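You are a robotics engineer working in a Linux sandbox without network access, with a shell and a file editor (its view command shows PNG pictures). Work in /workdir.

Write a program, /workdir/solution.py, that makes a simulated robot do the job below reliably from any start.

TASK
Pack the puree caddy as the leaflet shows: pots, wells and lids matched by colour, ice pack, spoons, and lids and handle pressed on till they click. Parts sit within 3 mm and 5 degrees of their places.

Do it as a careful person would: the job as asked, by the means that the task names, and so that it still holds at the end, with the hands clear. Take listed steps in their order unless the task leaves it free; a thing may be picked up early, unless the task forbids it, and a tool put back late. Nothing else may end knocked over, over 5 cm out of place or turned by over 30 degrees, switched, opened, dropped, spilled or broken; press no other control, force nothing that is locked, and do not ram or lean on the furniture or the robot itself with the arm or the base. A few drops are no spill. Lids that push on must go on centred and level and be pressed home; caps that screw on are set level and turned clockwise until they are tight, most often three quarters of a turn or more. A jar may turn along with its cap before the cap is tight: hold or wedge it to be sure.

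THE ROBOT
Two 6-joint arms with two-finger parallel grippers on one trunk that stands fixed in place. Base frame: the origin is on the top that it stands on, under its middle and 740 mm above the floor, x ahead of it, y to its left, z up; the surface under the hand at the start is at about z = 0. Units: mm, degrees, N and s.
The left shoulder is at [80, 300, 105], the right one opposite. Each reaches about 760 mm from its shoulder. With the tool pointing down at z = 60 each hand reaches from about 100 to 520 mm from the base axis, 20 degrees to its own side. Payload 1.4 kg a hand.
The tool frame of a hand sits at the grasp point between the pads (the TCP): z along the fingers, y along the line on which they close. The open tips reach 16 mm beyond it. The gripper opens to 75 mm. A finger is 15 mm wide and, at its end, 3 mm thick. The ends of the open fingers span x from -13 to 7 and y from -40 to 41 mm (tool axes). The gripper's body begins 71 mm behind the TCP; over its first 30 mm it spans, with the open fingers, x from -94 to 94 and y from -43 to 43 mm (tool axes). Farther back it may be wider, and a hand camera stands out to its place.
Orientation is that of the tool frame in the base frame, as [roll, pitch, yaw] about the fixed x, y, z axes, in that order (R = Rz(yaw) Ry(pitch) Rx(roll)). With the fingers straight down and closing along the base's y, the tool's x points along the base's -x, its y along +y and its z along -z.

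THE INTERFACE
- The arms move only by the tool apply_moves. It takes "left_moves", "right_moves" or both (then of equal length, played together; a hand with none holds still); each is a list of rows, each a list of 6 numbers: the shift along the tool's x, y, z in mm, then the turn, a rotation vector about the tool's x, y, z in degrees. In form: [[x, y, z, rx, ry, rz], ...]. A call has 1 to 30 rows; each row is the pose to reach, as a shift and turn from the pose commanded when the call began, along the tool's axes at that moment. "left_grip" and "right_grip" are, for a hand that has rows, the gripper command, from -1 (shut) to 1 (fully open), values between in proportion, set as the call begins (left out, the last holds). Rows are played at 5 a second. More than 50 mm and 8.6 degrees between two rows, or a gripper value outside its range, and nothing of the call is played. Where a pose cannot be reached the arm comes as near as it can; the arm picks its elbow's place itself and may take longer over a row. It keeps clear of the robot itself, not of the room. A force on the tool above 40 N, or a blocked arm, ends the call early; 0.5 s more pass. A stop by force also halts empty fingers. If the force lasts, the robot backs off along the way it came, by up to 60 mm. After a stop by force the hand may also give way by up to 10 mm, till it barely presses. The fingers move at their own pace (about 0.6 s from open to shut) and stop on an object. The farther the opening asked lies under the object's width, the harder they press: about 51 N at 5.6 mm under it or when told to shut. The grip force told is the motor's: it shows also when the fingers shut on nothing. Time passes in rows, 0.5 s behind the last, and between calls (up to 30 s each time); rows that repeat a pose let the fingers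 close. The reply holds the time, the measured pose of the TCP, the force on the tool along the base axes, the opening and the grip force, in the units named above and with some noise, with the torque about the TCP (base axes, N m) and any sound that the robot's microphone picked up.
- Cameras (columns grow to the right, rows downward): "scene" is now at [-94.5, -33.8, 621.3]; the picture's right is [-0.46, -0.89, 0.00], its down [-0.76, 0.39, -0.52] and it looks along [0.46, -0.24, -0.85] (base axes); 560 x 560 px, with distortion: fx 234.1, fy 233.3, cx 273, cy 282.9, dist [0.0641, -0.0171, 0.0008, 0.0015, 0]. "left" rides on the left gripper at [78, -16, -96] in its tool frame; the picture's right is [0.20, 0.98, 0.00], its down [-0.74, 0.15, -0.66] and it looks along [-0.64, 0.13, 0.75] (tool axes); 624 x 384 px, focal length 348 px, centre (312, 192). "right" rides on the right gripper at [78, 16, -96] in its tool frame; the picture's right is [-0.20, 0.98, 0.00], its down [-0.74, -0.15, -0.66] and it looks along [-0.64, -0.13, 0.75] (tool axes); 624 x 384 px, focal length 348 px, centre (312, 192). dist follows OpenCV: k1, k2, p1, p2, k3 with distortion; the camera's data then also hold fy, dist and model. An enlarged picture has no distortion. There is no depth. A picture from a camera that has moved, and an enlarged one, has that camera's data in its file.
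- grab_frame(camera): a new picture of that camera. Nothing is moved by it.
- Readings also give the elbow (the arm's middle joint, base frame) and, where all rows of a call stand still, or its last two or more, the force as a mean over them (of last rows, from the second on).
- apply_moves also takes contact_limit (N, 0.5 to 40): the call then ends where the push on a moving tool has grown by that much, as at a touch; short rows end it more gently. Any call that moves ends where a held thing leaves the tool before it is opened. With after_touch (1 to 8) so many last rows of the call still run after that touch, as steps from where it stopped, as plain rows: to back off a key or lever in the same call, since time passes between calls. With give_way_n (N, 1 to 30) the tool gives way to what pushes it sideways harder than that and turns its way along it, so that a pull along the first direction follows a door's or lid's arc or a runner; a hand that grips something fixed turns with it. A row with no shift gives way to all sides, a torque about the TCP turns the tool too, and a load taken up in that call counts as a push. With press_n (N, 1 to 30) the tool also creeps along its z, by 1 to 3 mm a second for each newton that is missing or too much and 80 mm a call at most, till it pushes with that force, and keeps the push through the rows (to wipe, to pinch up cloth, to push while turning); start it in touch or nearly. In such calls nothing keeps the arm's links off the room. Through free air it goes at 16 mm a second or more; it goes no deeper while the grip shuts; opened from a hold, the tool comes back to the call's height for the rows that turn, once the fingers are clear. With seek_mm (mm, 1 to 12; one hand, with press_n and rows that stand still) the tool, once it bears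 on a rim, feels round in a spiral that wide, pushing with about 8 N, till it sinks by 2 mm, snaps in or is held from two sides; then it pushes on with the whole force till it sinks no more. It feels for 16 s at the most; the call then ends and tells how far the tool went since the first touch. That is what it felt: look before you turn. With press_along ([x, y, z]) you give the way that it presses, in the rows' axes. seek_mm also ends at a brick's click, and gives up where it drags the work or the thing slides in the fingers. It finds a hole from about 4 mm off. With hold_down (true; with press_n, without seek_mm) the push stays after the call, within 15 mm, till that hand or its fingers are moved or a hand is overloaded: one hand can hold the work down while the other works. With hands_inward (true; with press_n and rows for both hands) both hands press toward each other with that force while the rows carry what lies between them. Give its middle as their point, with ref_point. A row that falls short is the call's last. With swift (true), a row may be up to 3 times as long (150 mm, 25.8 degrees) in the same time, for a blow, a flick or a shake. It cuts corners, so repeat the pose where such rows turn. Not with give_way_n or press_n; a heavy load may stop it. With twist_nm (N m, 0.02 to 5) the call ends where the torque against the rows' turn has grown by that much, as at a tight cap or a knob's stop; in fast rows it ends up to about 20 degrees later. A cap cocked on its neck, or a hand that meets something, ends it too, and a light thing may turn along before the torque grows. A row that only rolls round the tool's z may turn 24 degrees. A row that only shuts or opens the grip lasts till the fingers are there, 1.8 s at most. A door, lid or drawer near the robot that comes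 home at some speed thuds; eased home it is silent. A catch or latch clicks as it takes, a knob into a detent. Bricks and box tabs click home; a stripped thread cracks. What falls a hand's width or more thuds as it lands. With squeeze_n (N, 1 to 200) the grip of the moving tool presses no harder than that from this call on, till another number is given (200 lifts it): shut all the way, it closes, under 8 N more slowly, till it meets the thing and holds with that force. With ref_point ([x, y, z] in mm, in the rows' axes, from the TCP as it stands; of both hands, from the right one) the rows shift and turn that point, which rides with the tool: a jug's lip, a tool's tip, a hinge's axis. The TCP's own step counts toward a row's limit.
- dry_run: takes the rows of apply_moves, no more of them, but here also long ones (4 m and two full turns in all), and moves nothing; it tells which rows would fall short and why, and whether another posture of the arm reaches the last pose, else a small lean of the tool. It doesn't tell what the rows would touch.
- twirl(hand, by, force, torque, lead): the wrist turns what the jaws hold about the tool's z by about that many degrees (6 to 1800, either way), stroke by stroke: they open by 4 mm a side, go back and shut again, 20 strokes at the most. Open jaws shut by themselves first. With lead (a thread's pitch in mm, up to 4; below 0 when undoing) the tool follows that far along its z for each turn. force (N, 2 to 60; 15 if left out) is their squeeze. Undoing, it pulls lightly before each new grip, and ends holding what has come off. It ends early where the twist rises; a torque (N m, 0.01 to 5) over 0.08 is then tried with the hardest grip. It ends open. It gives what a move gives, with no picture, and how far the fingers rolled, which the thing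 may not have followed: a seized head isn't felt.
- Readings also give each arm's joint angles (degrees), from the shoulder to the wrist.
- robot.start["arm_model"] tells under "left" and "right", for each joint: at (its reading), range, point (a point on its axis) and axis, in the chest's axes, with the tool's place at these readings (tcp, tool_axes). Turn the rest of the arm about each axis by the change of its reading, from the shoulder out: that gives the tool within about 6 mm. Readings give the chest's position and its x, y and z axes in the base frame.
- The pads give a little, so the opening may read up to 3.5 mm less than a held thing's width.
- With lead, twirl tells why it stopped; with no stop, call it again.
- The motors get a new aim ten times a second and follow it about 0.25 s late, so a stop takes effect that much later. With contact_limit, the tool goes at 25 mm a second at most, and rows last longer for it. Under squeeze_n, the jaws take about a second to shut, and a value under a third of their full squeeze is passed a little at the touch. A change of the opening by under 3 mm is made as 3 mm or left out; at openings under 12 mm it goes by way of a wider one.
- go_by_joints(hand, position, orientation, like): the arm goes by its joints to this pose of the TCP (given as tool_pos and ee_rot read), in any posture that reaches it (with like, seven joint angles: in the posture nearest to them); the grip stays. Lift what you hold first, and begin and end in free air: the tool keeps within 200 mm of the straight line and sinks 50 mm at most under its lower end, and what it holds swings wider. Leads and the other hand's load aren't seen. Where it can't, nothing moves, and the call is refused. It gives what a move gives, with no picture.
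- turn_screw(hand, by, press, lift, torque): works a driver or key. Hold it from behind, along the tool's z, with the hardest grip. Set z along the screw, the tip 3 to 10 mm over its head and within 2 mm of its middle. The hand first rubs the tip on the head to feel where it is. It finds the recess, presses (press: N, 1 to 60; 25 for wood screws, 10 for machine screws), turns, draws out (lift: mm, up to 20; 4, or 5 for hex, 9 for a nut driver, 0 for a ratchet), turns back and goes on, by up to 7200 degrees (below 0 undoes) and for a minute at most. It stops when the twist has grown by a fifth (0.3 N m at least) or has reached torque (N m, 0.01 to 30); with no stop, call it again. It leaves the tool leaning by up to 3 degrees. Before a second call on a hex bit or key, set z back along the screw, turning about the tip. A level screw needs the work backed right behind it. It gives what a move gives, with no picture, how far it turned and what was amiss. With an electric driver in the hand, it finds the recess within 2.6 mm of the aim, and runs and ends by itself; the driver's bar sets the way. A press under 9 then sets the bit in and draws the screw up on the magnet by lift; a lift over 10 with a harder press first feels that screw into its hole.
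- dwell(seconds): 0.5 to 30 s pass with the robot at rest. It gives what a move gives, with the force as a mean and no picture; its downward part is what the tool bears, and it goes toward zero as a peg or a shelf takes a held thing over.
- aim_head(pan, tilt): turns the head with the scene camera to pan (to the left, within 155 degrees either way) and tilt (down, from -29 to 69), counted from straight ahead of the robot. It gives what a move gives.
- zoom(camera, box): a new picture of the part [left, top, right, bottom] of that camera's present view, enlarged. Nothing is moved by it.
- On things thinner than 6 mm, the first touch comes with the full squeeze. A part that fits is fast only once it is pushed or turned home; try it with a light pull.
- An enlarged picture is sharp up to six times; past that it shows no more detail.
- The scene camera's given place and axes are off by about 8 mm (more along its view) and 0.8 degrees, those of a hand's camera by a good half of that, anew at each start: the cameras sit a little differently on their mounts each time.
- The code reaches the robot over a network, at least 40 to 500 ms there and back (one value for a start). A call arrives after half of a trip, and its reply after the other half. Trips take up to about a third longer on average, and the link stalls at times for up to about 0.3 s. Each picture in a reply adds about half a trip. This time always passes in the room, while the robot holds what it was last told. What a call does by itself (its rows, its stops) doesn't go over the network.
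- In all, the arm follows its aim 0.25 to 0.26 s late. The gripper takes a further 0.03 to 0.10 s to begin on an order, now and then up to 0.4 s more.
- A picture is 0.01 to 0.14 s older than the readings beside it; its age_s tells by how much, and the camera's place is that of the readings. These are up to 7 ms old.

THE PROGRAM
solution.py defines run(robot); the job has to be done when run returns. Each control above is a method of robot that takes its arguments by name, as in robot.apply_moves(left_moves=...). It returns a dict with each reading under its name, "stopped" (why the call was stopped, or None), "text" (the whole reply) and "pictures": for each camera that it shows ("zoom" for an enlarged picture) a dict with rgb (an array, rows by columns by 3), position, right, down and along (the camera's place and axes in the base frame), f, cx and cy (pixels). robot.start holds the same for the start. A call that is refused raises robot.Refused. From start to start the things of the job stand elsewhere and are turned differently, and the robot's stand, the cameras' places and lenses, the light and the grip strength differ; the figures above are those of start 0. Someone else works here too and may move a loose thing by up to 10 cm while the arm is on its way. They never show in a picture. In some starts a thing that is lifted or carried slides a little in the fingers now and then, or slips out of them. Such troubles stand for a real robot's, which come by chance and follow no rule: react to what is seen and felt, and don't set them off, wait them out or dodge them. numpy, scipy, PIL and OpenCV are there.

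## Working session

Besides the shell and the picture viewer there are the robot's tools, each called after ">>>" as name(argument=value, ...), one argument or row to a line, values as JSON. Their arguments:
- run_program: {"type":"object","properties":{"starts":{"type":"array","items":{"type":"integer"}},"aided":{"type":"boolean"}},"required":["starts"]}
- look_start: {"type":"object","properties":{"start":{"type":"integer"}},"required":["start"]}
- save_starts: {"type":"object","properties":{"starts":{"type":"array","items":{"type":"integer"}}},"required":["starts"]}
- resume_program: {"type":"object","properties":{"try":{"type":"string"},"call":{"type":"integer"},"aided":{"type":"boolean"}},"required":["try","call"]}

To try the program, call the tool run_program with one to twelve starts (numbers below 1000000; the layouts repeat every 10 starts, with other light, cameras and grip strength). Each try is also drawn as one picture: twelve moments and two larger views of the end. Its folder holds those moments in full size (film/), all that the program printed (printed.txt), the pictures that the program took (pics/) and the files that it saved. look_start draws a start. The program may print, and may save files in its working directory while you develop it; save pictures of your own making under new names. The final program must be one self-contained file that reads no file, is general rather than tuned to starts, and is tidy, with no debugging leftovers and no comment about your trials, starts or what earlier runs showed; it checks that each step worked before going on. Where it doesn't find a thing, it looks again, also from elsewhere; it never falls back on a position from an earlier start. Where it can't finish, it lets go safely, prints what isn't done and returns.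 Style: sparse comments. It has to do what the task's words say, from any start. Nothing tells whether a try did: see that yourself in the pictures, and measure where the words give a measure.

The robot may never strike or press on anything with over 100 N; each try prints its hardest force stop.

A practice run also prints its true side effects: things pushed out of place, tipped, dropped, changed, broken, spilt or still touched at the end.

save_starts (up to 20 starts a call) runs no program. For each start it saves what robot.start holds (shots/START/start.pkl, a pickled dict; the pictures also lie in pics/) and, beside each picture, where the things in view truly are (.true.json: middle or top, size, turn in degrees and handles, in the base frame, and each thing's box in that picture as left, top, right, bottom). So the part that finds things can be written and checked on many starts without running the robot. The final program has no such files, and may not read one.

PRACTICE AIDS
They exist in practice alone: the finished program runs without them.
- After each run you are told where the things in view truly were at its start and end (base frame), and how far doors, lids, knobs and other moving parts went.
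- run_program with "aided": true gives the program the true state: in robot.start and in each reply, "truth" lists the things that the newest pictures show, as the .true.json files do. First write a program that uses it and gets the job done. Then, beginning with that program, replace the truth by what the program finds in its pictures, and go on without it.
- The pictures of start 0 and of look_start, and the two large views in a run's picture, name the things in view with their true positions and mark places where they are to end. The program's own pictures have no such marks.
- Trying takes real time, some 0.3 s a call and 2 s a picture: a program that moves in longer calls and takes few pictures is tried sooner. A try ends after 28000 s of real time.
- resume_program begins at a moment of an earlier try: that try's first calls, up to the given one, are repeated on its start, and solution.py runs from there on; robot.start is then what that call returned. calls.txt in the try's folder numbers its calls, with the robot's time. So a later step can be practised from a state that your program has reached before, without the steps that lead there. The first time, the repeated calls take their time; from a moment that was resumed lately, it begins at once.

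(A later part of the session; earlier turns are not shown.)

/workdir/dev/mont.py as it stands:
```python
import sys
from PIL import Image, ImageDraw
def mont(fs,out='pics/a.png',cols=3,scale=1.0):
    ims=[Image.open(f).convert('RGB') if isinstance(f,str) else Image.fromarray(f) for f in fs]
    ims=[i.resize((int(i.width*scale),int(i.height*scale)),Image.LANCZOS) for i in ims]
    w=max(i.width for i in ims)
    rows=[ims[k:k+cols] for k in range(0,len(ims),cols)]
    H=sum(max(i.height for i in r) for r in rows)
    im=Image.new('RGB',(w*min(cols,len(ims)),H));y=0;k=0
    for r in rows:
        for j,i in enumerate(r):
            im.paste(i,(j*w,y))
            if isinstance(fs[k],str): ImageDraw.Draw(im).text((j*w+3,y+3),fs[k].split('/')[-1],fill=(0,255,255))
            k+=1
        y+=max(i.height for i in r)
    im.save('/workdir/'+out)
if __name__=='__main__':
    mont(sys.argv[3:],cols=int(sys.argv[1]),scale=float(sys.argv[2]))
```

>>> run_program(
  starts=[500,501,502,503,504,505,506,507,508,509,511,515],
)

```text
start 500: the program ran to its end; ended at 694 s after 571 calls; force stops 0; side effects: none; picture: runs/040_start500/film.png
truly, at the start (base frame, mm): puree caddy middle [284.0, -241.0, 15.0], turned -91.0 degrees; carrot puree pot middle [318.0, 69.0, 39.0], turned -112.0 degrees; pea puree pot middle [238.0, -32.0, 39.0], turned -92.0 degrees; plum puree pot middle [323.0, -27.0, 39.0], turned -72.0 degrees; banana puree pot middle [233.0, 64.0, 39.0], turned -52.0 degrees; ice pack middle [420.0, 26.0, 35.0], turned -87.0 degrees; feeding spoon middle [395.0, -440.0, 71.0], turned -90.0 degrees; feeding spoon middle [395.0, -520.0, 71.0], turned -90.0 degrees; orange pot lid middle [240.0, -528.0, 15.0], turned -90.0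 degrees; green pot lid middle [325.0, -432.0, 15.0], turned -90.0 degrees; purple pot lid middle [240.0, -432.0, 15.0], turned -90.0 degrees; yellow pot lid middle [325.0, -528.0, 15.0], turned -90.0 degrees; caddy handle middle [437.0, -480.0, 70.0], turned -90.0 degrees; right caddy parts board middle [325.0, -480.0, 17.0], turned -90.0 degrees; small laundry bin middle [305.0, -735.0, 38.0], turned -90.0 degrees; orange t-shirt middle [317.0, -742.0, 33.0], its own corners (two of the hem, then the upper outer ends) [[262.0, -773.0, 6.0], [273.0, -707.0, 6.0], [298.0, -658.0, 8.0], [345.0, -766.0, 5.0]], the middle of its top edge [317.0, -680.0, 31.0], 21% lying open
truly, at the end (base frame, mm): puree caddy middle [284.0, -242.0, 15.0], turned -91.0 degrees; carrot puree pot middle [334.0, -200.0, 31.0], turned -91.0 degrees; pea puree pot middle [332.0, -284.0, 31.0], turned -91.0 degrees; plum puree pot middle [234.0, -199.0, 31.0], turned -93.0 degrees; banana puree pot middle [232.0, -283.0, 31.0], turned -92.0 degrees; ice pack middle [284.0, -241.0, 37.0], turned -91.0 degrees; feeding spoon middle [229.0, -341.0, 66.0], turned -91.0 degrees; feeding spoon middle [333.0, -343.0, 66.0], turned -93.0 degrees; orange pot lid middle [334.0, -200.0, 55.0], turned -30.0 degrees; green pot lid middle [332.0, -284.0, 55.0], turned -90.0 degrees; purple pot lid middle [234.0, -199.0, 55.0], turned -10.0 degrees; yellow pot lid middle [232.0, -283.0, 55.0], turned -50.0 degrees; caddy handle middle [284.0, -242.0, 67.0], turned -91.0 degrees; right caddy parts board middle [325.0, -480.0, 17.0], turned -90.0 degrees; small laundry bin middle [305.0, -735.0, 38.0], turned -90.0 degrees; orange t-shirt middle [317.0, -742.0, 33.0], its own corners (two of the hem,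 then the upper outer ends) [[262.0, -773.0, 6.0], [273.0, -707.0, 6.0], [298.0, -658.0, 8.0], [345.0, -766.0, 5.0]], the middle of its top edge [317.0, -680.0, 31.0], 21% lying open
Trying again: the plum pot slipped out of the fingers.
Trying again: the green lid slipped out of the fingers.
The caddy is packed.

start 501: the program ran to its end; ended at 702 s after 523 calls; force stops 0; side effects: none; picture: runs/040_start501/film.png
truly, at the start (base frame, mm): puree caddy middle [279.0, -237.0, 15.0], turned -95.0 degrees; carrot puree pot middle [330.0, 59.0, 39.0], turned -112.0 degrees; pea puree pot middle [250.0, -41.0, 39.0], turned -92.0 degrees; plum puree pot middle [335.0, -37.0, 39.0], turned -72.0 degrees; banana puree pot middle [245.0, 55.0, 39.0], turned -52.0 degrees; ice pack middle [432.0, 16.0, 35.0], turned -87.0 degrees; feeding spoon middle [395.0, -440.0, 71.0], turned -90.0 degrees; feeding spoon middle [395.0, -520.0, 71.0], turned -90.0 degrees; orange pot lid middle [240.0, -528.0, 15.0], turned -90.0 degrees; green pot lid middle [325.0, -432.0, 15.0], turned -90.0 degrees; purple pot lid middle [240.0, -432.0, 15.0], turned -90.0 degrees; yellow pot lid middle [325.0, -528.0, 15.0], turned -90.0 degrees; caddy handle middle [437.0, -480.0, 70.0], turned -90.0 degrees; right caddy parts board middle [325.0, -480.0, 17.0], turned -90.0 degrees; small laundry bin middle [305.0, -735.0, 38.0], turned -90.0 degrees; orange t-shirt middle [317.0, -742.0, 33.0], its own corners (two of the hem, then the upper outer ends) [[262.0, -773.0, 6.0], [273.0, -707.0, 6.0], [298.0, -658.0, 8.0], [345.0, -766.0, 5.0]], the middle of its top edge [317.0, -680.0, 31.0], 21% lying open
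truly, at the end (base frame, mm): puree caddy middle [279.0, -238.0, 15.0], turned -95.0 degrees; carrot puree pot middle [331.0, -199.0, 31.0], turned -94.0 degrees; pea puree pot middle [325.0, -283.0, 31.0], turned -95.0 degrees; plum puree pot middle [233.0, -193.0, 31.0], turned -95.0 degrees; banana puree pot middle [225.0, -275.0, 31.0], turned -95.0 degrees; ice pack middle [279.0, -238.0, 37.0], turned -94.0 degrees; feeding spoon middle [219.0, -333.0, 66.0], turned -94.0 degrees; feeding spoon middle [322.0, -342.0, 66.0], turned -98.0 degrees; orange pot lid middle [331.0, -199.0, 55.0], turned -70.0 degrees; green pot lid middle [325.0, -283.0, 55.0], turned -71.0 degrees; purple pot lid middle [233.0, -193.0, 55.0], turned -50.0 degrees; yellow pot lid middle [225.0, -275.0, 55.0], turned -110.0 degrees; caddy handle middle [279.0, -238.0, 67.0], turned -95.0 degrees; right caddy parts board middle [325.0, -480.0, 17.0], turned -90.0 degrees; small laundry bin middle [305.0, -735.0, 38.0], turned -90.0 degrees; orange t-shirt middle [317.0, -742.0, 33.0], its own corners (two of the hem, then the upper outer ends) [[262.0, -773.0, 6.0], [273.0, -707.0, 6.0], [298.0, -658.0, 8.0], [345.0, -766.0, 5.0]], the middle of its top edge [317.0, -680.0, 31.0], 21% lying open
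The caddy is packed.

start 502: the program ran to its end; ended at 788 s after 544 calls; force stops 0; side effects: none; picture: runs/040_start502/film.png
truly, at the start (base frame, mm): puree caddy middle [288.0, -231.0, 15.0], turned -93.0 degrees; carrot puree pot middle [324.0, 58.0, 39.0], turned -115.0 degrees; pea puree pot middle [239.0, -38.0, 39.0], turned -95.0 degrees; plum puree pot middle [324.0, -38.0, 39.0], turned -75.0 degrees; banana puree pot middle [239.0, 58.0, 39.0], turned -55.0 degrees; ice pack middle [424.0, 10.0, 35.0], turned -90.0 degrees; feeding spoon middle [399.0, -448.0, 71.0], turned -95.0 degrees; feeding spoon middle [392.0, -528.0, 71.0], turned -95.0 degrees; orange pot lid middle [237.0, -522.0, 15.0], turned -95.0 degrees; green pot lid middle [330.0, -434.0, 15.0], turned -95.0 degrees; purple pot lid middle [245.0, -427.0, 15.0], turned -95.0 degrees; yellow pot lid middle [321.0, -530.0, 15.0], turned -95.0 degrees; caddy handle middle [437.0, -492.0, 70.0], turned -95.0 degrees; right caddy parts board middle [326.0, -482.0, 17.0], turned -95.0 degrees; small laundry bin middle [305.0, -735.0, 38.0], turned -90.0 degrees; orange t-shirt middle [317.0, -742.0, 33.0], its own corners (two of the hem, then the upper outer ends) [[262.0, -773.0, 6.0], [273.0, -707.0, 6.0], [298.0, -658.0, 8.0], [345.0, -766.0, 5.0]], the middle of its top edge [317.0, -680.0, 31.0], 21% lying open
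truly, at the end (base frame, mm): puree caddy middle [288.0, -231.0, 15.0], turned -93.0 degrees; carrot puree pot middle [339.0, -191.0, 31.0], turned -93.0 degrees; pea puree pot middle [337.0, -276.0, 31.0], turned -97.0 degrees; plum puree pot middle [240.0, -187.0, 31.0], turned -93.0 degrees; banana puree pot middle [235.0, -271.0, 31.0], turned -93.0 degrees; ice pack middle [288.0, -232.0, 37.0], turned -93.0 degrees; feeding spoon middle [230.0, -328.0, 66.0], turned -93.0 degrees; feeding spoon middle [335.0, -335.0, 66.0], turned -93.0 degrees; orange pot lid middle [339.0, -191.0, 55.0], turned -74.0 degrees; green pot lid middle [337.0, -276.0, 55.0], turned -95.0 degrees; purple pot lid middle [240.0, -187.0, 55.0], turned -15.0 degrees; yellow pot lid middle [235.0, -271.0, 55.0], turned -94.0 degrees; caddy handle middle [288.0, -231.0, 67.0], turned -93.0 degrees; right caddy parts board middle [326.0, -482.0, 17.0], turned -95.0 degrees; small laundry bin middle [305.0, -735.0, 38.0], turned -90.0 degrees; orange t-shirt middle [317.0, -742.0, 33.0], its own corners (two of the hem, then the upper outer ends) [[262.0, -773.0, 6.0], [273.0, -707.0, 6.0], [298.0, -658.0, 8.0], [345.0, -766.0, 5.0]], the middle of its top edge [317.0, -680.0, 31.0], 21% lying open
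The caddy is packed.

start 503: the program ran to its end; ended at 703 s after 568 calls; force stops 0; side effects: none; picture: runs/040_start503/film.png
truly, at the start (base frame, mm): puree caddy middle [266.0, -226.0, 15.0], turned -88.0 degrees; carrot puree pot middle [330.0, 77.0, 39.0], turned -110.0 degrees; pea puree pot middle [253.0, -26.0, 39.0], turned -90.0 degrees; plum puree pot middle [338.0, -19.0, 39.0], turned -70.0 degrees; banana puree pot middle [245.0, 70.0, 39.0], turned -50.0 degrees; ice pack middle [434.0, 37.0, 35.0], turned -85.0 degrees; feeding spoon middle [375.0, -442.0, 71.0], turned -87.0 degrees; feeding spoon middle [379.0, -522.0, 71.0], turned -87.0 degrees; orange pot lid middle [225.0, -539.0, 15.0], turned -87.0 degrees; green pot lid middle [304.0, -438.0, 15.0], turned -87.0 degrees; purple pot lid middle [220.0, -443.0, 15.0], turned -87.0 degrees; yellow pot lid middle [310.0, -534.0, 15.0], turned -87.0 degrees; caddy handle middle [419.0, -480.0, 70.0], turned -87.0 degrees; right caddy parts board middle [307.0, -486.0, 17.0], turned -87.0 degrees; small laundry bin middle [305.0, -735.0, 38.0], turned -90.0 degrees; orange t-shirt middle [317.0, -742.0, 33.0], its own corners (two of the hem, then the upper outer ends) [[262.0, -773.0, 6.0], [273.0, -707.0, 6.0], [298.0, -658.0, 8.0], [345.0, -766.0, 5.0]], the middle of its top edge [317.0, -680.0, 31.0], 21% lying open
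truly, at the end (base frame, mm): puree caddy middle [266.0, -226.0, 15.0], turned -88.0 degrees; carrot puree pot middle [315.0, -181.0, 31.0], turned -89.0 degrees; pea puree pot middle [316.0, -267.0, 31.0], turned -89.0 degrees; plum puree pot middle [215.0, -186.0, 31.0], turned -89.0 degrees; banana puree pot middle [218.0, -270.0, 31.0], turned -90.0 degrees; ice pack middle [266.0, -226.0, 37.0], turned -88.0 degrees; feeding spoon middle [217.0, -327.0, 66.0], turned -89.0 degrees; feeding spoon middle [322.0, -324.0, 66.0], turned -89.0 degrees; orange pot lid middle [315.0, -181.0, 55.0], turned -26.0 degrees; green pot lid middle [316.0, -267.0, 55.0], turned -67.0 degrees; purple pot lid middle [215.0, -186.0, 55.0], turned 34.0 degrees; yellow pot lid middle [218.0, -270.0, 55.0], turned -107.0 degrees; caddy handle middle [266.0, -226.0, 67.0], turned -88.0 degrees; right caddy parts board middle [307.0, -486.0, 17.0], turned -87.0 degrees; small laundry bin middle [305.0, -735.0, 38.0], turned -90.0 degrees; orange t-shirt middle [317.0, -742.0, 33.0], its own corners (two of the hem, then the upper outer ends) [[262.0, -773.0, 6.0], [273.0, -707.0, 6.0], [298.0, -658.0, 8.0], [345.0, -766.0, 5.0]], the middle of its top edge [317.0, -680.0, 31.0], 21% lying open
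The caddy is packed.

start 504: the program ran to its end; ended at 745 s after 537 calls; force stops 0; side effects: none; picture: runs/040_start504/film.png
truly, at the start (base frame, mm): puree caddy middle [262.0, -242.0, 15.0], turned -89.0 degrees; carrot puree pot middle [315.0, 65.0, 39.0], turned -109.0 degrees; pea puree pot middle [240.0, -39.0, 39.0], turned -89.0 degrees; plum puree pot middle [325.0, -31.0, 39.0], turned -69.0 degrees; banana puree pot middle [230.0, 56.0, 39.0], turned -49.0 degrees; ice pack middle [419.0, 27.0, 35.0], turned -84.0 degrees; feeding spoon middle [392.0, -442.0, 71.0], turned -89.0 degrees; feeding spoon middle [393.0, -522.0, 71.0], turned -89.0 degrees; orange pot lid middle [238.0, -532.0, 15.0], turned -89.0 degrees; green pot lid middle [322.0, -435.0, 15.0], turned -89.0 degrees; purple pot lid middle [237.0, -436.0, 15.0], turned -89.0 degrees; yellow pot lid middle [323.0, -531.0, 15.0], turned -89.0 degrees; caddy handle middle [435.0, -481.0, 70.0], turned -89.0 degrees; right caddy parts board middle [323.0, -483.0, 17.0], turned -89.0 degrees; small laundry bin middle [305.0, -735.0, 38.0], turned -90.0 degrees; orange t-shirt middle [317.0, -742.0, 33.0], its own corners (two of the hem, then the upper outer ends) [[262.0, -773.0, 6.0], [273.0, -707.0, 6.0], [298.0, -658.0, 8.0], [345.0, -766.0, 5.0]], the middle of its top edge [317.0, -680.0, 31.0], 21% lying open
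truly, at the end (base frame, mm): puree caddy middle [262.0, -243.0, 15.0], turned -89.0 degrees; carrot puree pot middle [311.0, -200.0, 31.0], turned -89.0 degrees; pea puree pot middle [313.0, -285.0, 31.0], turned -90.0 degrees; plum puree pot middle [211.0, -202.0, 31.0], turned -89.0 degrees; banana puree pot middle [212.0, -285.0, 31.0], turned -89.0 degrees; ice pack middle [261.0, -243.0, 37.0], turned -90.0 degrees; feeding spoon middle [210.0, -343.0, 66.0], turned -89.0 degrees; feeding spoon middle [315.0, -343.0, 66.0], turned -91.0 degrees; orange pot lid middle [311.0, -200.0, 55.0], turned -49.0 degrees; green pot lid middle [313.0, -285.0, 55.0], turned -69.0 degrees; purple pot lid middle [211.0, -202.0, 55.0], turned -28.0 degrees; yellow pot lid middle [212.0, -285.0, 55.0], turned -109.0 degrees; caddy handle middle [262.0, -243.0, 67.0], turned -89.0 degrees; right caddy parts board middle [323.0, -483.0, 17.0], turned -89.0 degrees; small laundry bin middle [305.0, -735.0, 38.0], turned -90.0 degrees; orange t-shirt middle [317.0, -742.0, 33.0], its own corners (two of the hem, then the upper outer ends) [[262.0, -773.0, 6.0], [273.0, -707.0, 6.0], [298.0, -658.0, 8.0], [345.0, -766.0, 5.0]], the middle of its top edge [317.0, -680.0, 31.0], 21% lying open
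The caddy is packed.

start 505: the program ran to its end; ended at 645 s after 529 calls; force stops 0; side effects: none; picture: runs/040_start505/film.png
truly, at the start (base frame, mm): puree caddy middle [284.0, -240.0, 15.0], turned -93.0 degrees; carrot puree pot middle [329.0, 63.0, 39.0], turned -112.0 degrees; pea puree pot middle [249.0, -37.0, 39.0], turned -92.0 degrees; plum puree pot middle [333.0, -33.0, 39.0], turned -72.0 degrees; banana puree pot middle [244.0, 59.0, 39.0], turned -52.0 degrees; ice pack middle [431.0, 20.0, 35.0], turned -87.0 degrees; feeding spoon middle [397.0, -448.0, 71.0], turned -89.0 degrees; feeding spoon middle [398.0, -528.0, 71.0], turned -89.0 degrees; orange pot lid middle [244.0, -539.0, 15.0], turned -89.0 degrees; green pot lid middle [327.0, -442.0, 15.0], turned -89.0 degrees; purple pot lid middle [242.0, -443.0, 15.0], turned -89.0 degrees; yellow pot lid middle [329.0, -537.0, 15.0], turned -89.0 degrees; caddy handle middle [440.0, -487.0, 70.0], turned -89.0 degrees; right caddy parts board middle [328.0, -490.0, 17.0], turned -89.0 degrees; small laundry bin middle [305.0, -735.0, 38.0], turned -90.0 degrees; orange t-shirt middle [317.0, -742.0, 33.0], its own corners (two of the hem, then the upper outer ends) [[262.0, -773.0, 6.0], [273.0, -707.0, 6.0], [298.0, -658.0, 8.0], [345.0, -766.0, 5.0]], the middle of its top edge [317.0, -680.0, 31.0], 21% lying open
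truly, at the end (base frame, mm): puree caddy middle [284.0, -240.0, 15.0], turned -93.0 degrees; carrot puree pot middle [336.0, -200.0, 31.0], turned -93.0 degrees; pea puree pot middle [333.0, -285.0, 31.0], turned -94.0 degrees; plum puree pot middle [236.0, -196.0, 31.0], turned -93.0 degrees; banana puree pot middle [231.0, -280.0, 31.0], turned -93.0 degrees; ice pack middle [284.0, -240.0, 37.0], turned -92.0 degrees; feeding spoon middle [227.0, -337.0, 66.0], turned -92.0 degrees; feeding spoon middle [331.0, -342.0, 66.0], turned -93.0 degrees; orange pot lid middle [336.0, -200.0, 55.0], turned -69.0 degrees; green pot lid middle [333.0, -285.0, 55.0], turned -49.0 degrees; purple pot lid middle [236.0, -196.0, 55.0], turned -9.0 degrees; yellow pot lid middle [231.0, -280.0, 55.0], turned -108.0 degrees; caddy handle middle [284.0, -240.0, 67.0], turned -93.0 degrees; right caddy parts board middle [328.0, -490.0, 17.0], turned -89.0 degrees; small laundry bin middle [305.0, -735.0, 38.0], turned -90.0 degrees; orange t-shirt middle [317.0, -742.0, 33.0], its own corners (two of the hem, then the upper outer ends) [[262.0, -773.0, 6.0], [273.0, -707.0, 6.0], [298.0, -658.0, 8.0], [345.0, -766.0, 5.0]], the middle of its top edge [317.0, -680.0, 31.0], 21% lying open
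The caddy is packed.

start 506: the program ran to its end; ended at 690 s after 590 calls; force stops 0; side effects: none; picture: runs/040_start506/film.png
truly, at the start (base frame, mm): puree caddy middle [293.0, -243.0, 15.0], turned -90.0 degrees; carrot puree pot middle [338.0, 72.0, 39.0], turned -119.0 degrees; pea puree pot middle [247.0, -18.0, 39.0], turned -99.0 degrees; plum puree pot middle [332.0, -24.0, 39.0], turned -79.0 degrees; banana puree pot middle [254.0, 78.0, 39.0], turned -59.0 degrees; ice pack middle [435.0, 17.0, 35.0], turned -94.0 degrees; feeding spoon middle [393.0, -440.0, 71.0], turned -89.0 degrees; feeding spoon middle [394.0, -520.0, 71.0], turned -89.0 degrees; orange pot lid middle [239.0, -529.0, 15.0], turned -89.0 degrees; green pot lid middle [323.0, -432.0, 15.0], turned -89.0 degrees; purple pot lid middle [238.0, -433.0, 15.0], turned -89.0 degrees; yellow pot lid middle [324.0, -528.0, 15.0], turned -89.0 degrees; caddy handle middle [435.0, -479.0, 70.0], turned -89.0 degrees; right caddy parts board middle [323.0, -480.0, 17.0], turned -89.0 degrees; small laundry bin middle [305.0, -735.0, 38.0], turned -90.0 degrees; orange t-shirt middle [317.0, -742.0, 33.0], its own corners (two of the hem, then the upper outer ends) [[262.0, -773.0, 6.0], [273.0, -707.0, 6.0], [298.0, -658.0, 8.0], [345.0, -766.0, 5.0]], the middle of its top edge [317.0, -680.0, 31.0], 21% lying open
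truly, at the end (base frame, mm): puree caddy middle [293.0, -243.0, 15.0], turned -90.0 degrees; carrot puree pot middle [342.0, -202.0, 31.0], turned -88.0 degrees; pea puree pot middle [342.0, -285.0, 31.0], turned -89.0 degrees; plum puree pot middle [243.0, -202.0, 31.0], turned -89.0 degrees; banana puree pot middle [243.0, -284.0, 31.0], turned -90.0 degrees; ice pack middle [293.0, -243.0, 37.0], turned -90.0 degrees; feeding spoon middle [241.0, -343.0, 66.0], turned -89.0 degrees; feeding spoon middle [345.0, -343.0, 66.0], turned -90.0 degrees; orange pot lid middle [342.0, -202.0, 55.0], turned -29.0 degrees; green pot lid middle [342.0, -285.0, 55.0], turned -69.0 degrees; purple pot lid middle [243.0, -202.0, 55.0], turned -10.0 degrees; yellow pot lid middle [243.0, -284.0, 55.0], turned -109.0 degrees; caddy handle middle [293.0, -243.0, 67.0], turned -90.0 degrees; right caddy parts board middle [324.0, -481.0, 17.0], turned -89.0 degrees; small laundry bin middle [305.0, -735.0, 38.0], turned -90.0 degrees; orange t-shirt middle [317.0, -742.0, 33.0], its own corners (two of the hem, then the upper outer ends) [[262.0, -773.0, 6.0], [273.0, -707.0, 6.0], [298.0, -658.0, 8.0], [345.0, -766.0, 5.0]], the middle of its top edge [317.0, -680.0, 31.0], 21% lying open
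Trying again: the handle is not between the fingers.
Trying again: the handle is not between the fingers.
Trying again: the handle is not between the fingers.
Trying again: the handle is not between the fingers.
Trying again: the handle is not between the fingers.
Trying again: the handle is not between the fingers.
The caddy is packed.

start 507: the simulator could not run this start; take another

start 508: the program ran to its end; ended at 634 s after 564 calls; force stops 2, the hardest at 46 N; side effects: none; picture: runs/040_start508/film.png
truly, at the start (base frame, mm): puree caddy middle [288.0, -237.0, 15.0], turned -95.0 degrees; carrot puree pot middle [331.0, 65.0, 39.0], turned -121.0 degrees; pea puree pot middle [237.0, -22.0, 39.0], turned -101.0 degrees; plum puree pot middle [321.0, -31.0, 39.0], turned -81.0 degrees; banana puree pot middle [246.0, 73.0, 39.0], turned -61.0 degrees; ice pack middle [426.0, 7.0, 35.0], turned -96.0 degrees; feeding spoon middle [395.0, -440.0, 71.0], turned -90.0 degrees; feeding spoon middle [395.0, -520.0, 71.0], turned -90.0 degrees; orange pot lid middle [240.0, -528.0, 15.0], turned -90.0 degrees; green pot lid middle [325.0, -432.0, 15.0], turned -90.0 degrees; purple pot lid middle [240.0, -432.0, 15.0], turned -90.0 degrees; yellow pot lid middle [325.0, -528.0, 15.0], turned -90.0 degrees; caddy handle middle [437.0, -480.0, 70.0], turned -90.0 degrees; right caddy parts board middle [325.0, -480.0, 17.0], turned -90.0 degrees; small laundry bin middle [305.0, -735.0, 38.0], turned -90.0 degrees; orange t-shirt middle [317.0, -742.0, 33.0], its own corners (two of the hem, then the upper outer ends) [[262.0, -773.0, 6.0], [273.0, -707.0, 6.0], [298.0, -658.0, 8.0], [345.0, -766.0, 5.0]], the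 middle of its top edge [317.0, -680.0, 31.0], 21% lying open
truly, at the end (base frame, mm): puree caddy middle [289.0, -237.0, 15.0], turned -95.0 degrees; carrot puree pot middle [341.0, -201.0, 31.0], turned -95.0 degrees; pea puree pot middle [335.0, -284.0, 31.0], turned -96.0 degrees; plum puree pot middle [243.0, -191.0, 31.0], turned -94.0 degrees; banana puree pot middle [234.0, -275.0, 31.0], turned -93.0 degrees; ice pack middle [289.0, -237.0, 37.0], turned -95.0 degrees; feeding spoon middle [228.0, -332.0, 66.0], turned -98.0 degrees; feeding spoon middle [331.0, -342.0, 66.0], turned -94.0 degrees; orange pot lid middle [341.0, -201.0, 55.0], turned -31.0 degrees; green pot lid middle [335.0, -284.0, 55.0], turned -50.0 degrees; purple pot lid middle [243.0, -191.0, 55.0], turned -8.0 degrees; yellow pot lid middle [234.0, -275.0, 55.0], turned -107.0 degrees; caddy handle middle [289.0, -237.0, 67.0], turned -95.0 degrees; right caddy parts board middle [325.0, -480.0, 17.0], turned -90.0 degrees; small laundry bin middle [305.0, -735.0, 38.0], turned -90.0 degrees; orange t-shirt middle [317.0, -742.0, 33.0], its own corners (two of the hem, then the upper outer ends) [[262.0, -773.0, 6.0], [273.0, -707.0, 6.0], [298.0, -658.0, 8.0], [345.0, -766.0, 5.0]], the middle of its top edge [317.0, -680.0, 31.0], 21% lying open
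Trying again: stopped in row 17 (right hand): the force on the tool passed its limit at 46 N (the readings are from after the stop); the commanded pose is now the measured one.
Trying again: stopped in row 3 (right hand): the force on the tool passed its limit at 43 N (the readings are from after the stop); the commanded pose is now the measured one.
The caddy is packed.

start 509: the simulator could not run this start; take another

start 511: the program ran to its end; ended at 775 s after 577 calls; force stops 0; side effects: none; picture: runs/040_start511/film.png
truly, at the start (base frame, mm): puree caddy middle [279.0, -237.0, 15.0], turned -95.0 degrees; carrot puree pot middle [330.0, 59.0, 39.0], turned -112.0 degrees; pea puree pot middle [250.0, -41.0, 39.0], turned -92.0 degrees; plum puree pot middle [335.0, -37.0, 39.0], turned -72.0 degrees; banana puree pot middle [245.0, 55.0, 39.0], turned -52.0 degrees; ice pack middle [432.0, 16.0, 35.0], turned -87.0 degrees; feeding spoon middle [395.0, -440.0, 71.0], turned -90.0 degrees; feeding spoon middle [395.0, -520.0, 71.0], turned -90.0 degrees; orange pot lid middle [240.0, -528.0, 15.0], turned -90.0 degrees; green pot lid middle [325.0, -432.0, 15.0], turned -90.0 degrees; purple pot lid middle [240.0, -432.0, 15.0], turned -90.0 degrees; yellow pot lid middle [325.0, -528.0, 15.0], turned -90.0 degrees; caddy handle middle [437.0, -480.0, 70.0], turned -90.0 degrees; right caddy parts board middle [325.0, -480.0, 17.0], turned -90.0 degrees; small laundry bin middle [305.0, -735.0, 38.0], turned -90.0 degrees; orange t-shirt middle [317.0, -742.0, 33.0], its own corners (two of the hem, then the upper outer ends) [[262.0, -773.0, 6.0], [273.0, -707.0, 6.0], [298.0, -658.0, 8.0], [345.0, -766.0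, 5.0]], the middle of its top edge [317.0, -680.0, 31.0], 21% lying open
truly, at the end (base frame, mm): puree caddy middle [279.0, -238.0, 15.0], turned -95.0 degrees; carrot puree pot middle [331.0, -199.0, 31.0], turned -95.0 degrees; pea puree pot middle [324.0, -284.0, 31.0], turned -95.0 degrees; plum puree pot middle [231.0, -191.0, 31.0], turned -94.0 degrees; banana puree pot middle [225.0, -275.0, 31.0], turned -95.0 degrees; ice pack middle [278.0, -238.0, 37.0], turned -94.0 degrees; feeding spoon middle [218.0, -333.0, 66.0], turned -94.0 degrees; feeding spoon middle [322.0, -342.0, 66.0], turned -95.0 degrees; orange pot lid middle [331.0, -199.0, 55.0], turned -73.0 degrees; green pot lid middle [324.0, -284.0, 55.0], turned -70.0 degrees; purple pot lid middle [231.0, -191.0, 55.0], turned -9.0 degrees; yellow pot lid middle [225.0, -275.0, 55.0], turned -110.0 degrees; caddy handle middle [279.0, -238.0, 67.0], turned -94.0 degrees; right caddy parts board middle [325.0, -480.0, 17.0], turned -90.0 degrees; small laundry bin middle [305.0, -735.0, 38.0], turned -90.0 degrees; orange t-shirt middle [317.0, -742.0, 33.0], its own corners (two of the hem, then the upper outer ends) [[262.0, -773.0, 6.0], [273.0, -707.0, 6.0], [298.0, -658.0, 8.0], [345.0, -766.0, 5.0]], the middle of its top edge [317.0, -680.0, 31.0], 21% lying open
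The caddy is packed.

start 515: the program ran to its end; ended at 621 s after 512 calls; force stops 0; side effects: none; picture: runs/040_start515/film.png
truly, at the start (base frame, mm): puree caddy middle [284.0, -240.0, 15.0], turned -93.0 degrees; carrot puree pot middle [329.0, 63.0, 39.0], turned -112.0 degrees; pea puree pot middle [249.0, -37.0, 39.0], turned -92.0 degrees; plum puree pot middle [333.0, -33.0, 39.0], turned -72.0 degrees; banana puree pot middle [244.0, 59.0, 39.0], turned -52.0 degrees; ice pack middle [431.0, 20.0, 35.0], turned -87.0 degrees; feeding spoon middle [397.0, -448.0, 71.0], turned -89.0 degrees; feeding spoon middle [398.0, -528.0, 71.0], turned -89.0 degrees; orange pot lid middle [244.0, -539.0, 15.0], turned -89.0 degrees; green pot lid middle [327.0, -442.0, 15.0], turned -89.0 degrees; purple pot lid middle [242.0, -443.0, 15.0], turned -89.0 degrees; yellow pot lid middle [329.0, -537.0, 15.0], turned -89.0 degrees; caddy handle middle [440.0, -487.0, 70.0], turned -89.0 degrees; right caddy parts board middle [328.0, -490.0, 17.0], turned -89.0 degrees; small laundry bin middle [305.0, -735.0, 38.0], turned -90.0 degrees; orange t-shirt middle [317.0, -742.0, 33.0], its own corners (two of the hem, then the upper outer ends) [[262.0, -773.0, 6.0], [273.0, -707.0, 6.0], [298.0, -658.0, 8.0], [345.0, -766.0, 5.0]], the middle of its top edge [317.0, -680.0, 31.0], 21% lying open
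truly, at the end (base frame, mm): puree caddy middle [284.0, -240.0, 15.0], turned -93.0 degrees; carrot puree pot middle [335.0, -200.0, 31.0], turned -93.0 degrees; pea puree pot middle [331.0, -284.0, 31.0], turned -93.0 degrees; plum puree pot middle [235.0, -197.0, 31.0], turned -93.0 degrees; banana puree pot middle [231.0, -280.0, 31.0], turned -93.0 degrees; ice pack middle [284.0, -241.0, 37.0], turned -93.0 degrees; feeding spoon middle [227.0, -337.0, 66.0], turned -93.0 degrees; feeding spoon middle [331.0, -343.0, 66.0], turned -91.0 degrees; orange pot lid middle [335.0, -200.0, 55.0], turned -68.0 degrees; green pot lid middle [331.0, -284.0, 55.0], turned -89.0 degrees; purple pot lid middle [235.0, -197.0, 55.0], turned -8.0 degrees; yellow pot lid middle [231.0, -280.0, 55.0], turned -108.0 degrees; caddy handle middle [284.0, -240.0, 67.0], turned -93.0 degrees; right caddy parts board middle [328.0, -490.0, 17.0], turned -89.0 degrees; small laundry bin middle [305.0, -735.0, 38.0], turned -90.0 degrees; orange t-shirt middle [317.0, -742.0, 33.0], its own corners (two of the hem, then the upper outer ends) [[262.0, -773.0, 6.0], [273.0, -707.0, 6.0], [298.0, -658.0, 8.0], [345.0, -766.0, 5.0]], the middle of its top edge [317.0, -680.0, 31.0], 21% lying open
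The caddy is packed.
```

```bash
cd /workdir; cp solution.py dev/final_040.py; ls runs/040_start506/pics | wc -l; ls runs/040_start506/pics | tail -70 | tr '\n' ' '; echo; tail -110 runs/040_start506/calls.txt | awk '{printf "%s:%s:%s ", $1,$2,$4}'; echo; grep -n -i "stop" runs/040_start508/calls.txt | head; cat dev/lib.py; grep -n -B6 -A8 "not between" runs/037_start302/notes.txt | cut -c1-200
```

```text
326
478_zoom.json 478_zoom.png 482_zoom.json 482_zoom.png 490_zoom.json 490_zoom.png 491_zoom.json 491_zoom.png 495_right.json 495_right.png 496_zoom.json 496_zoom.png 513_right.json 513_right.png 514_zoom.json 514_zoom.png 518_right.json 518_right.png 519_zoom.json 519_zoom.png 530_zoom.json 530_zoom.png 535_right.json 535_right.png 536_zoom.json 536_zoom.png 541_zoom.json 541_zoom.png 546_right.json 546_right.png 547_zoom.json 547_zoom.png 555_zoom.json 555_zoom.png 560_right.json 560_right.png 561_zoom.json 561_zoom.png 567_zoom.json 567_zoom.png 572_right.json 572_right.png 573_zoom.json 573_zoom.png 578_zoom.json 578_zoom.png 584_right.json 584_right.png 585_zoom.json 585_zoom.png 592_zoom.json 592_zoom.png 597_right.json 597_right.png 598_zoom.json 598_zoom.png 604_zoom.json 604_zoom.png 612_zoom.json 612_zoom.png 613_zoom.json 613_zoom.png 616_right.json 616_right.png 617_zoom.json 617_zoom.png 638_right.json 638_right.png 639_zoom.json 639_zoom.png 
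481:556.2:apply_moves 482:557.3:apply_moves 483:558.3:apply_moves 484:558.4:zoom 485:560.1:apply_moves 486:562.0:apply_moves 487:563.8:apply_moves 488:564.9:apply_moves 489:565.0:grab_frame 490:565.2:zoom 491:566.6:apply_moves 492:569.2:apply_moves 493:570.2:apply_moves 494:571.2:apply_moves 495:571.3:zoom 496:573.0:apply_moves 497:574.8:apply_moves 498:576.6:apply_moves 499:577.8:apply_moves 500:577.9:grab_frame 501:578.0:zoom 502:579.4:apply_moves 503:580.4:apply_moves 504:583.0:apply_moves 505:584.0:apply_moves 506:585.1:apply_moves 507:586.1:apply_moves 508:586.2:zoom 509:587.9:apply_moves 510:589.7:apply_moves 511:591.5:apply_moves 512:592.6:apply_moves 513:592.8:grab_frame 514:592.9:zoom 515:594.3:apply_moves 516:595.3:apply_moves 517:597.9:apply_moves 518:598.9:apply_moves 519:599.9:apply_moves 520:600.0:zoom 521:601.7:apply_moves 522:603.6:apply_moves 523:605.8:apply_moves 524:606.9:apply_moves 525:607.0:grab_frame 526:607.2:zoom 527:608.6:apply_moves 528:611.2:apply_moves 529:612.2:apply_moves 530:613.3:apply_moves 531:613.4:zoom 532:615.1:apply_moves 533:617.0:apply_moves 534:618.8:apply_moves 535:619.9:apply_moves 536:620.0:grab_frame 537:620.2:zoom 538:621.6:apply_moves 539:622.6:apply_moves 540:625.2:apply_moves 541:626.3:apply_moves 542:627.4:apply_moves 543:628.4:apply_moves 544:628.5:zoom 545:630.2:apply_moves 546:632.0:apply_moves 547:634.7:apply_moves 548:635.8:apply_moves 549:635.9:grab_frame 550:636.0:zoom 551:637.4:apply_moves 552:640.0:apply_moves 553:641.1:apply_moves 554:642.1:apply_moves 555:643.1:apply_moves 556:643.2:zoom 557:645.1:apply_moves 558:646.1:apply_moves 559:647.1:apply_moves 560:648.1:apply_moves 561:649.2:apply_moves 562:650.6:apply_moves 563:650.7:zoom 564:650.8:zoom 565:661.6:apply_moves 566:662.7:apply_moves 567:662.8:grab_frame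 568:662.9:zoom 569:664.2:apply_moves 570:665.2:apply_moves 571:666.3:apply_moves 572:667.3:apply_moves 573:668.3:apply_moves 574:669.4:apply_moves 575:670.4:apply_moves 576:671.5:apply_moves 577:672.5:apply_moves 578:673.5:apply_moves 579:674.5:apply_moves 580:675.5:apply_moves 581:676.5:apply_moves 582:677.5:apply_moves 583:678.5:apply_moves 584:679.6:apply_moves 585:680.6:apply_moves 586:682.4:apply_moves 587:684.2:apply_moves 588:684.3:grab_frame 589:684.5:zoom 590:689.8:apply_moves 
import sys,glob,pickle,json
sys.path.insert(0,'/workdir/dev')
from mont import mont
exec(''.join(open(f).read() for f in sorted(glob.glob('/workdir/src/[a-y]_*.py'))))
np.set_printoptions(precision=2,suppress=True,linewidth=170)
def load(run):
    out=[]
    for d in pickle.load(open(f'/workdir/runs/{run}/views.pkl','rb')):
        v=View.__new__(View); v.__dict__.update(d); v.rgb=cv2.imdecode(d['png'],1).astype(np.float32); v.size=np.array(v.rgb.shape[1::-1]); v.trust=0.3 if v.size[0]==560 else 1.0; v.screens=hand_solids(v.hand,v.width)[:5] if hasattr(v,'hand') and v.size[0]!=560 else []; out.append(v)
    return out
def u8(v,gain=1): return np.clip(v.rgb*gain,0,255).astype(np.uint8)
def draw(im,uv,col=(0,255,255),s=1):
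    for p in np.asarray(uv).reshape(-1,2):
        if np.isfinite(p).all() and abs(p).max()<5000: cv2.circle(im,tuple(((p*s-.5)*16).astype(int).tolist()),14,col,-1,cv2.LINE_AA,4)
    return im

def true_pose(v,n):
    t=v.tr[n]; return v.W@upright(t['centre'][:2]+[t['foot_top_z'][0]],t['yaw'])
def overlay(v,look,T,screens=(),reach=1.5,gain=1.5,im=None):
    im=u8(v,gain) if im is None else im
    p,n,px,sc=edge_points(v,look,T,reach,list(screens))
    draw(im,v.project(apply(T,p)),(0,255,255)); draw(im,px,(255,0,255)); return im
def start_of(s): return pickle.load(open(f'/workdir/shots/{s}/start.pkl','rb'))
class FakeRobot:
    def __init__(s,start=0): s.start=start_of(start%10)
def make_parts(cols=('orange','green','purple','yellow')):
    pots=[Pot(PUREES[c],w) for c,w in zip(cols,WELLS)]
    return pots+[Lid(c,p) for c,p in zip(cols,pots)]+[IcePack(),Spoon('far spoon',52),Spoon('near spoon',-52),Handle()]
def job_at(v,start=0):
    """A Job whose state is that when view v was taken."""
    j=Job(FakeRobot(start)); s=j.sight; s.parts=make_parts(); s.caddy=v.caddy; s.rack.pose=v.rack; j.arm.kin.values=getattr(v,'kin',j.arm.kin.values); s.colours=('orange','green','purple','yellow'); s.look=caddy_look(s.colours)
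    for p in s.parts:
        p.pose=v.poses.get(p.name)
        if p.name==v.carried: s.carried=p; s.held=v.held
    j.arm.q=v.q; j.arm.read=inv(j.arm.kin.error(v.q))@v.hand; j.arm.width=v.width
    if v.size[0]==560: v.screens=j.arm.solids()
    j.P={p.name:p for p in s.parts}
    return j
def index(vs): print(' '.join(f"{i}:{v.tag[:6]}{'S' if v.size[0]==560 else ''}@{int(v.t)}" for i,v in enumerate(vs)))
def ideal_job(s,dx=0,dy=0,dyaw=0):
    """A Job with everything at its true place in layout s."""
    j=Job(FakeRobot(s)); S=j.sight; th=[]
    for f in glob.glob(f'/workdir/shots/{s}/pics/*.true.json'): th+=json.load(open(f))['things']
    def get(n): 
        out=[]
        for t in th:
            if t['name']==n and t['centre'] not in [o['centre'] for o in out]: out.append(t)
        return [upright(t['centre'][:2]+[t['foot_top_z'][0]],t['yaw']) for t in sorted(out,key=lambda t:t['centre'][1])]
    S.caddy=nudge(raised(get('puree caddy')[0],30),np.r_[dx,dy,0,0,0,dyaw]); S.parts=make_parts(); j.P={p.name:p for p in S.parts}
    for p in S.parts:
        n=p.name.replace(' pot',' puree pot').replace(' lid',' pot lid').replace('handle','caddy handle')
        p.pose=get('feeding spoon')[p.name=='near spoon'] if 'spoon' in n else get(n)[0]
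    S.rack.pose=j.P['handle'].pose
    return j
81- 630   caddy_views [0.,0.,0.,-0.2,0.2,0.1,0.2,0.4,0.1]
82- 630   measure_held [0.4,-0.6,-0.6,0.3,-0.1,-0.1]
83- 654   lower True [0.,0.,0.4,0.1,-0.2,-0.1] [1.3,1.4,9.7]
84- 659   caddy_views [0.,0.,0.,-0.1,-0.,0.1,-0.1,0.2,-0.]
85- 659   inspect [0.4,-0.6,0.4,-0.5,0.,0.] 0.93 138.00
86- 662 == handle [425.,-496.5,11.8] -95.80 yaw 84 lean -10 twist 0
87: 677 !! Trying again: the handle is not between the fingers.
88- 684 == handle [424.8,-496.1,11.6] -95.57 yaw 84 lean -10 twist 0
89- 701 !!measure_held [3.4,1.1,1.8,-0.1,-2.3,0.2]
90- 716   caddy_views [-0.,-0.,-0.,-0.5,0.9,0.1,-0.,-0.2,0.2]
91- 716 !!measure_held [-3.8,0.1,-1.8,1.,2.8,0.3]
92- 728   caddy_views [0.,0.,0.,-0.3,0.5,0.2,-0.2,-0.2,-0.1]
93- 728   measure_held [1.3,-0.3,-0.1,0.2,-0.,0.3]
94- 752   lower True [0.8,-0.9,-0.3,-0.3,-0.3,-0.2] [1.8,1.2,8.3]
95- 756    heard: snap F [1.7,6.,21.1]
```

View /workdir/runs/040_start508/film.png

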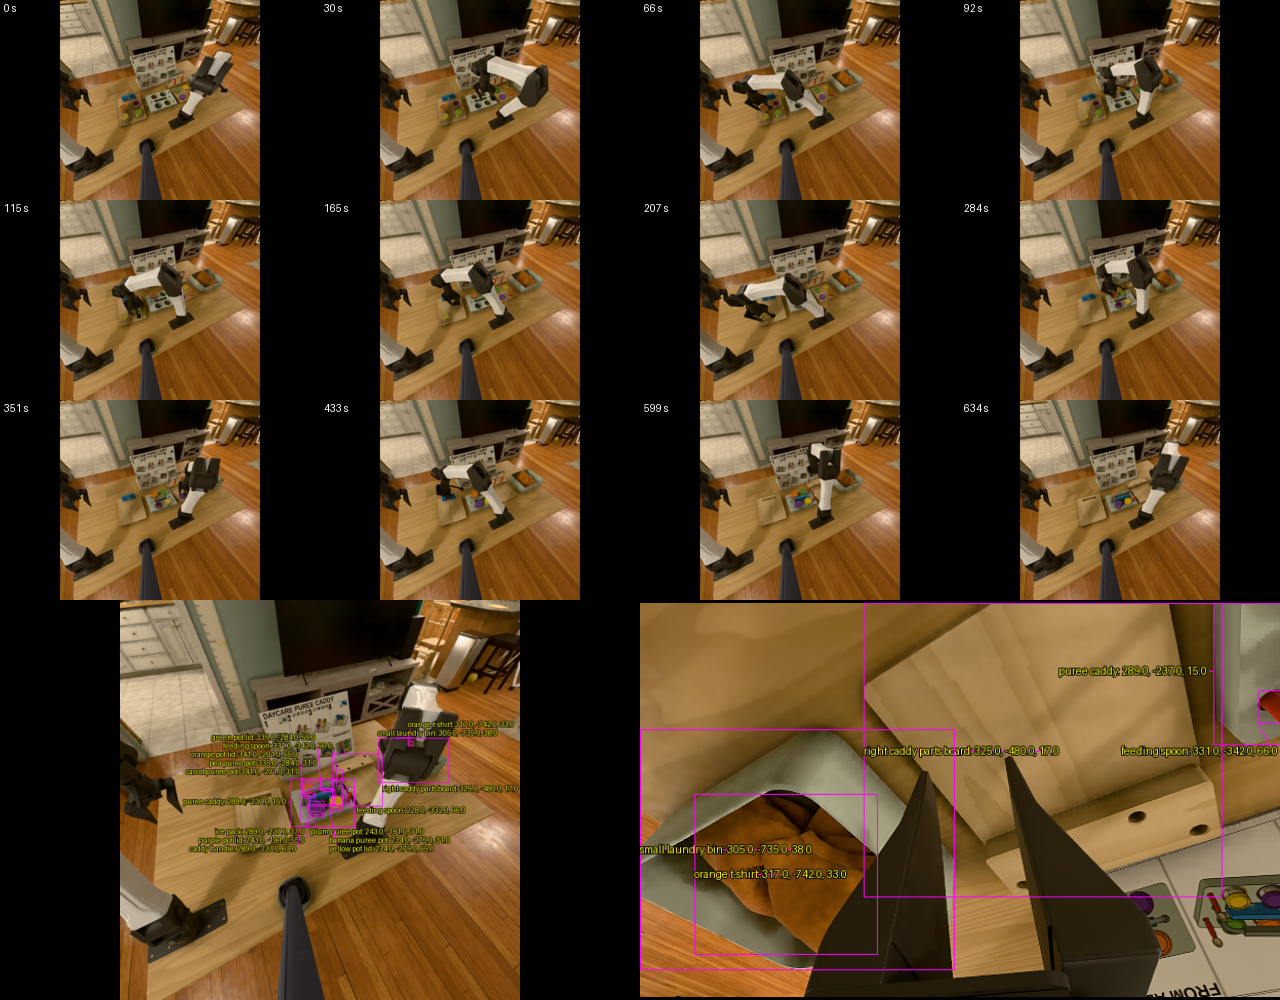

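```bash
cd /workdir; cat dev/mont.py; python3 - <<'E'
import cv2,numpy as np
d='runs/040_start506/pics/'
ims=[cv2.resize(cv2.imread(d+n+'.png'),(624,384)) for n in ('535_right','530_zoom','541_zoom','604_zoom')]
cv2.imwrite('dev/m506.png',np.vstack([np.hstack(ims[:2]),np.hstack(ims[2:])]))
E
awk '{d=$2-p; p=$2; if ($4!="apply_moves" || d>2.5) printf "%s:%s:%s(%.1f) ", $1,$2,substr($4,1,1),d}' runs/040_start508/calls.txt | fold -w 4000
```

```text
import sys
from PIL import Image, ImageDraw
def mont(fs,out='pics/a.png',cols=3,scale=1.0):
    ims=[Image.open(f).convert('RGB') if isinstance(f,str) else Image.fromarray(f) for f in fs]
    ims=[i.resize((int(i.width*scale),int(i.height*scale)),Image.LANCZOS) for i in ims]
    w=max(i.width for i in ims)
    rows=[ims[k:k+cols] for k in range(0,len(ims),cols)]
    H=sum(max(i.height for i in r) for r in rows)
    im=Image.new('RGB',(w*min(cols,len(ims)),H));y=0;k=0
    for r in rows:
        for j,i in enumerate(r):
            im.paste(i,(j*w,y))
            if isinstance(fs[k],str): ImageDraw.Draw(im).text((j*w+3,y+3),fs[k].split('/')[-1],fill=(0,255,255))
            k+=1
        y+=max(i.height for i in r)
    im.save('/workdir/'+out)
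if __name__=='__main__':
    mont(sys.argv[3:],cols=int(sys.argv[1]),scale=float(sys.argv[2]))
1:0.1:z(0.1) 2:0.5:z(0.4) 3:0.7:z(0.2) 4:0.9:z(0.2) 5:1.0:z(0.1) 6:13.2:a(12.2) 7:13.3:g(0.1) 8:13.5:z(0.2) 10:15.4:g(0.1) 11:18.4:a(3.0) 12:18.4:g(0.0) 13:18.6:z(0.2) 15:20.8:g(0.1) 17:22.6:g(0.1) 18:25.2:a(2.6) 19:25.2:g(0.0) 20:25.4:z(0.2) 21:28.2:a(2.8) 22:28.3:g(0.1) 24:30.5:g(0.1) 26:32.4:g(0.1) 28:34.8:g(0.1) 29:35.0:z(0.2) 30:38.2:a(3.2) 31:38.3:g(0.1) 32:41.1:a(2.8) 33:41.1:g(0.0) 35:43.4:g(0.1) 37:45.5:g(0.1) 39:47.3:g(0.1) 41:49.1:g(0.0) 42:49.4:z(0.3) 43:50.3:z(0.9) 44:50.4:z(0.1) 45:50.5:z(0.1) 46:50.6:g(0.1) 47:54.1:a(3.5) 48:54.2:z(0.1) 49:54.3:z(0.1) 50:54.5:z(0.2) 51:54.6:g(0.1) 53:60.6:a(4.0) 54:60.7:g(0.1) 55:60.8:z(0.1) 64:70.2:z(0.1) 67:74.1:z(0.1) 68:74.2:z(0.1) 69:79.9:a(5.7) 71:81.0:g(0.1) 72:81.1:z(0.1) 73:83.9:a(2.8) 89:100.5:g(0.0) 90:100.7:z(0.2) 92:107.1:a(4.5) 93:107.2:g(0.1) 94:107.3:z(0.1) 101:114.8:z(0.1) 105:119.7:z(0.1) 106:119.8:z(0.1) 107:125.1:a(5.3) 108:125.2:g(0.1) 109:125.3:z(0.1) 110:128.0:a(2.7) 128:147.0:g(0.1) 129:147.1:z(0.1) 131:150.7:d(1.6) 132:153.6:a(2.9) 133:153.7:g(0.1) 134:153.8:z(0.1) 141:161.0:z(0.1) 146:166.8:z(0.0) 147:167.0:z(0.2) 148:171.5:a(4.5) 150:172.6:g(0.1) 151:172.7:z(0.1) 170:192.6:g(0.1) 171:192.7:z(0.1) 173:196.4:d(1.7) 174:199.3:a(2.9) 175:199.3:g(0.0) 176:199.5:z(0.2) 185:208.8:z(0.1) 193:217.7:z(0.1) 194:217.8:z(0.1) 195:224.5:a(6.7) 197:225.6:g(0.1) 198:225.7:z(0.1) 199:228.6:a(2.9) 212:242.1:g(0.0) 213:242.2:z(0.1) 215:247.6:a(3.4) 216:247.7:g(0.1) 217:247.8:z(0.1) 222:253.0:z(0.0) 228:259.6:z(0.1) 229:259.7:z(0.1) 230:264.0:a(4.3) 232:265.1:g(0.1) 233:265.2:z(0.1) 256:288.7:g(0.1) 257:288.8:z(0.1) 259:294.4:a(3.9) 260:294.4:g(0.0) 261:294.6:z(0.2) 267:300.8:z(0.1) 275:309.5:z(0.1) 276:309.6:z(0.1) 277:313.0:a(3.4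) 279:314.0:g(0.1) 280:314.1:z(0.1) 296:331.2:g(0.1) 297:331.4:z(0.2) 299:333.9:d(0.8) 300:337.2:a(3.3) 301:337.3:g(0.1) 302:337.4:z(0.1) 309:344.6:z(0.0) 315:351.1:z(0.0) 316:351.3:z(0.2) 317:355.5:a(4.2) 319:356.6:g(0.1) 320:356.7:z(0.1) 338:375.4:g(0.1) 339:375.5:z(0.1) 341:378.3:d(0.8) 342:381.6:a(3.3) 343:381.7:g(0.1) 344:381.8:z(0.1) 349:387.1:z(0.1) 353:391.6:z(0.1) 354:391.7:z(0.1) 355:396.0:a(4.3) 358:398.1:g(0.1) 359:398.2:z(0.1) 376:417.2:g(0.0) 377:417.4:z(0.2) 379:424.0:a(4.6) 380:424.1:g(0.1) 381:424.2:z(0.1) 383:425.6:g(0.0) 384:425.8:z(0.2) 391:433.1:z(0.0) 397:439.4:z(0.0) 398:439.5:z(0.1) 399:449.4:a(9.9) 406:457.4:g(0.1) 407:457.5:z(0.1) 408:460.3:a(2.8) 423:475.9:g(0.1) 424:476.0:z(0.1) 426:485.1:a(7.2) 428:486.0:g(0.1) 429:486.4:z(0.4) 436:494.0:z(0.1) 446:504.4:z(0.1) 447:504.6:z(0.2) 448:507.5:a(2.9) 451:509.6:g(0.1) 452:509.7:z(0.1) 467:525.4:g(0.1) 468:525.5:z(0.1) 470:527.6:d(0.1) 472:529.8:g(0.1) 473:529.9:z(0.1) 479:536.6:z(0.1) 487:544.9:z(0.0) 488:545.1:z(0.2) 489:548.4:a(3.3) 494:552.4:g(0.0) 495:552.5:z(0.1) 517:575.2:g(0.0) 518:575.4:z(0.2) 520:584.1:a(6.8) 522:585.2:g(0.1) 523:585.3:z(0.1) 525:589.3:a(2.7) 528:591.4:z(0.1) 537:600.6:z(0.0) 538:600.8:z(0.2) 539:606.7:a(5.9) 542:608.7:g(0.1) 543:608.8:z(0.1) 562:628.7:g(0.1) 563:628.8:z(0.1) 564:633.9:a(5.1) 
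```

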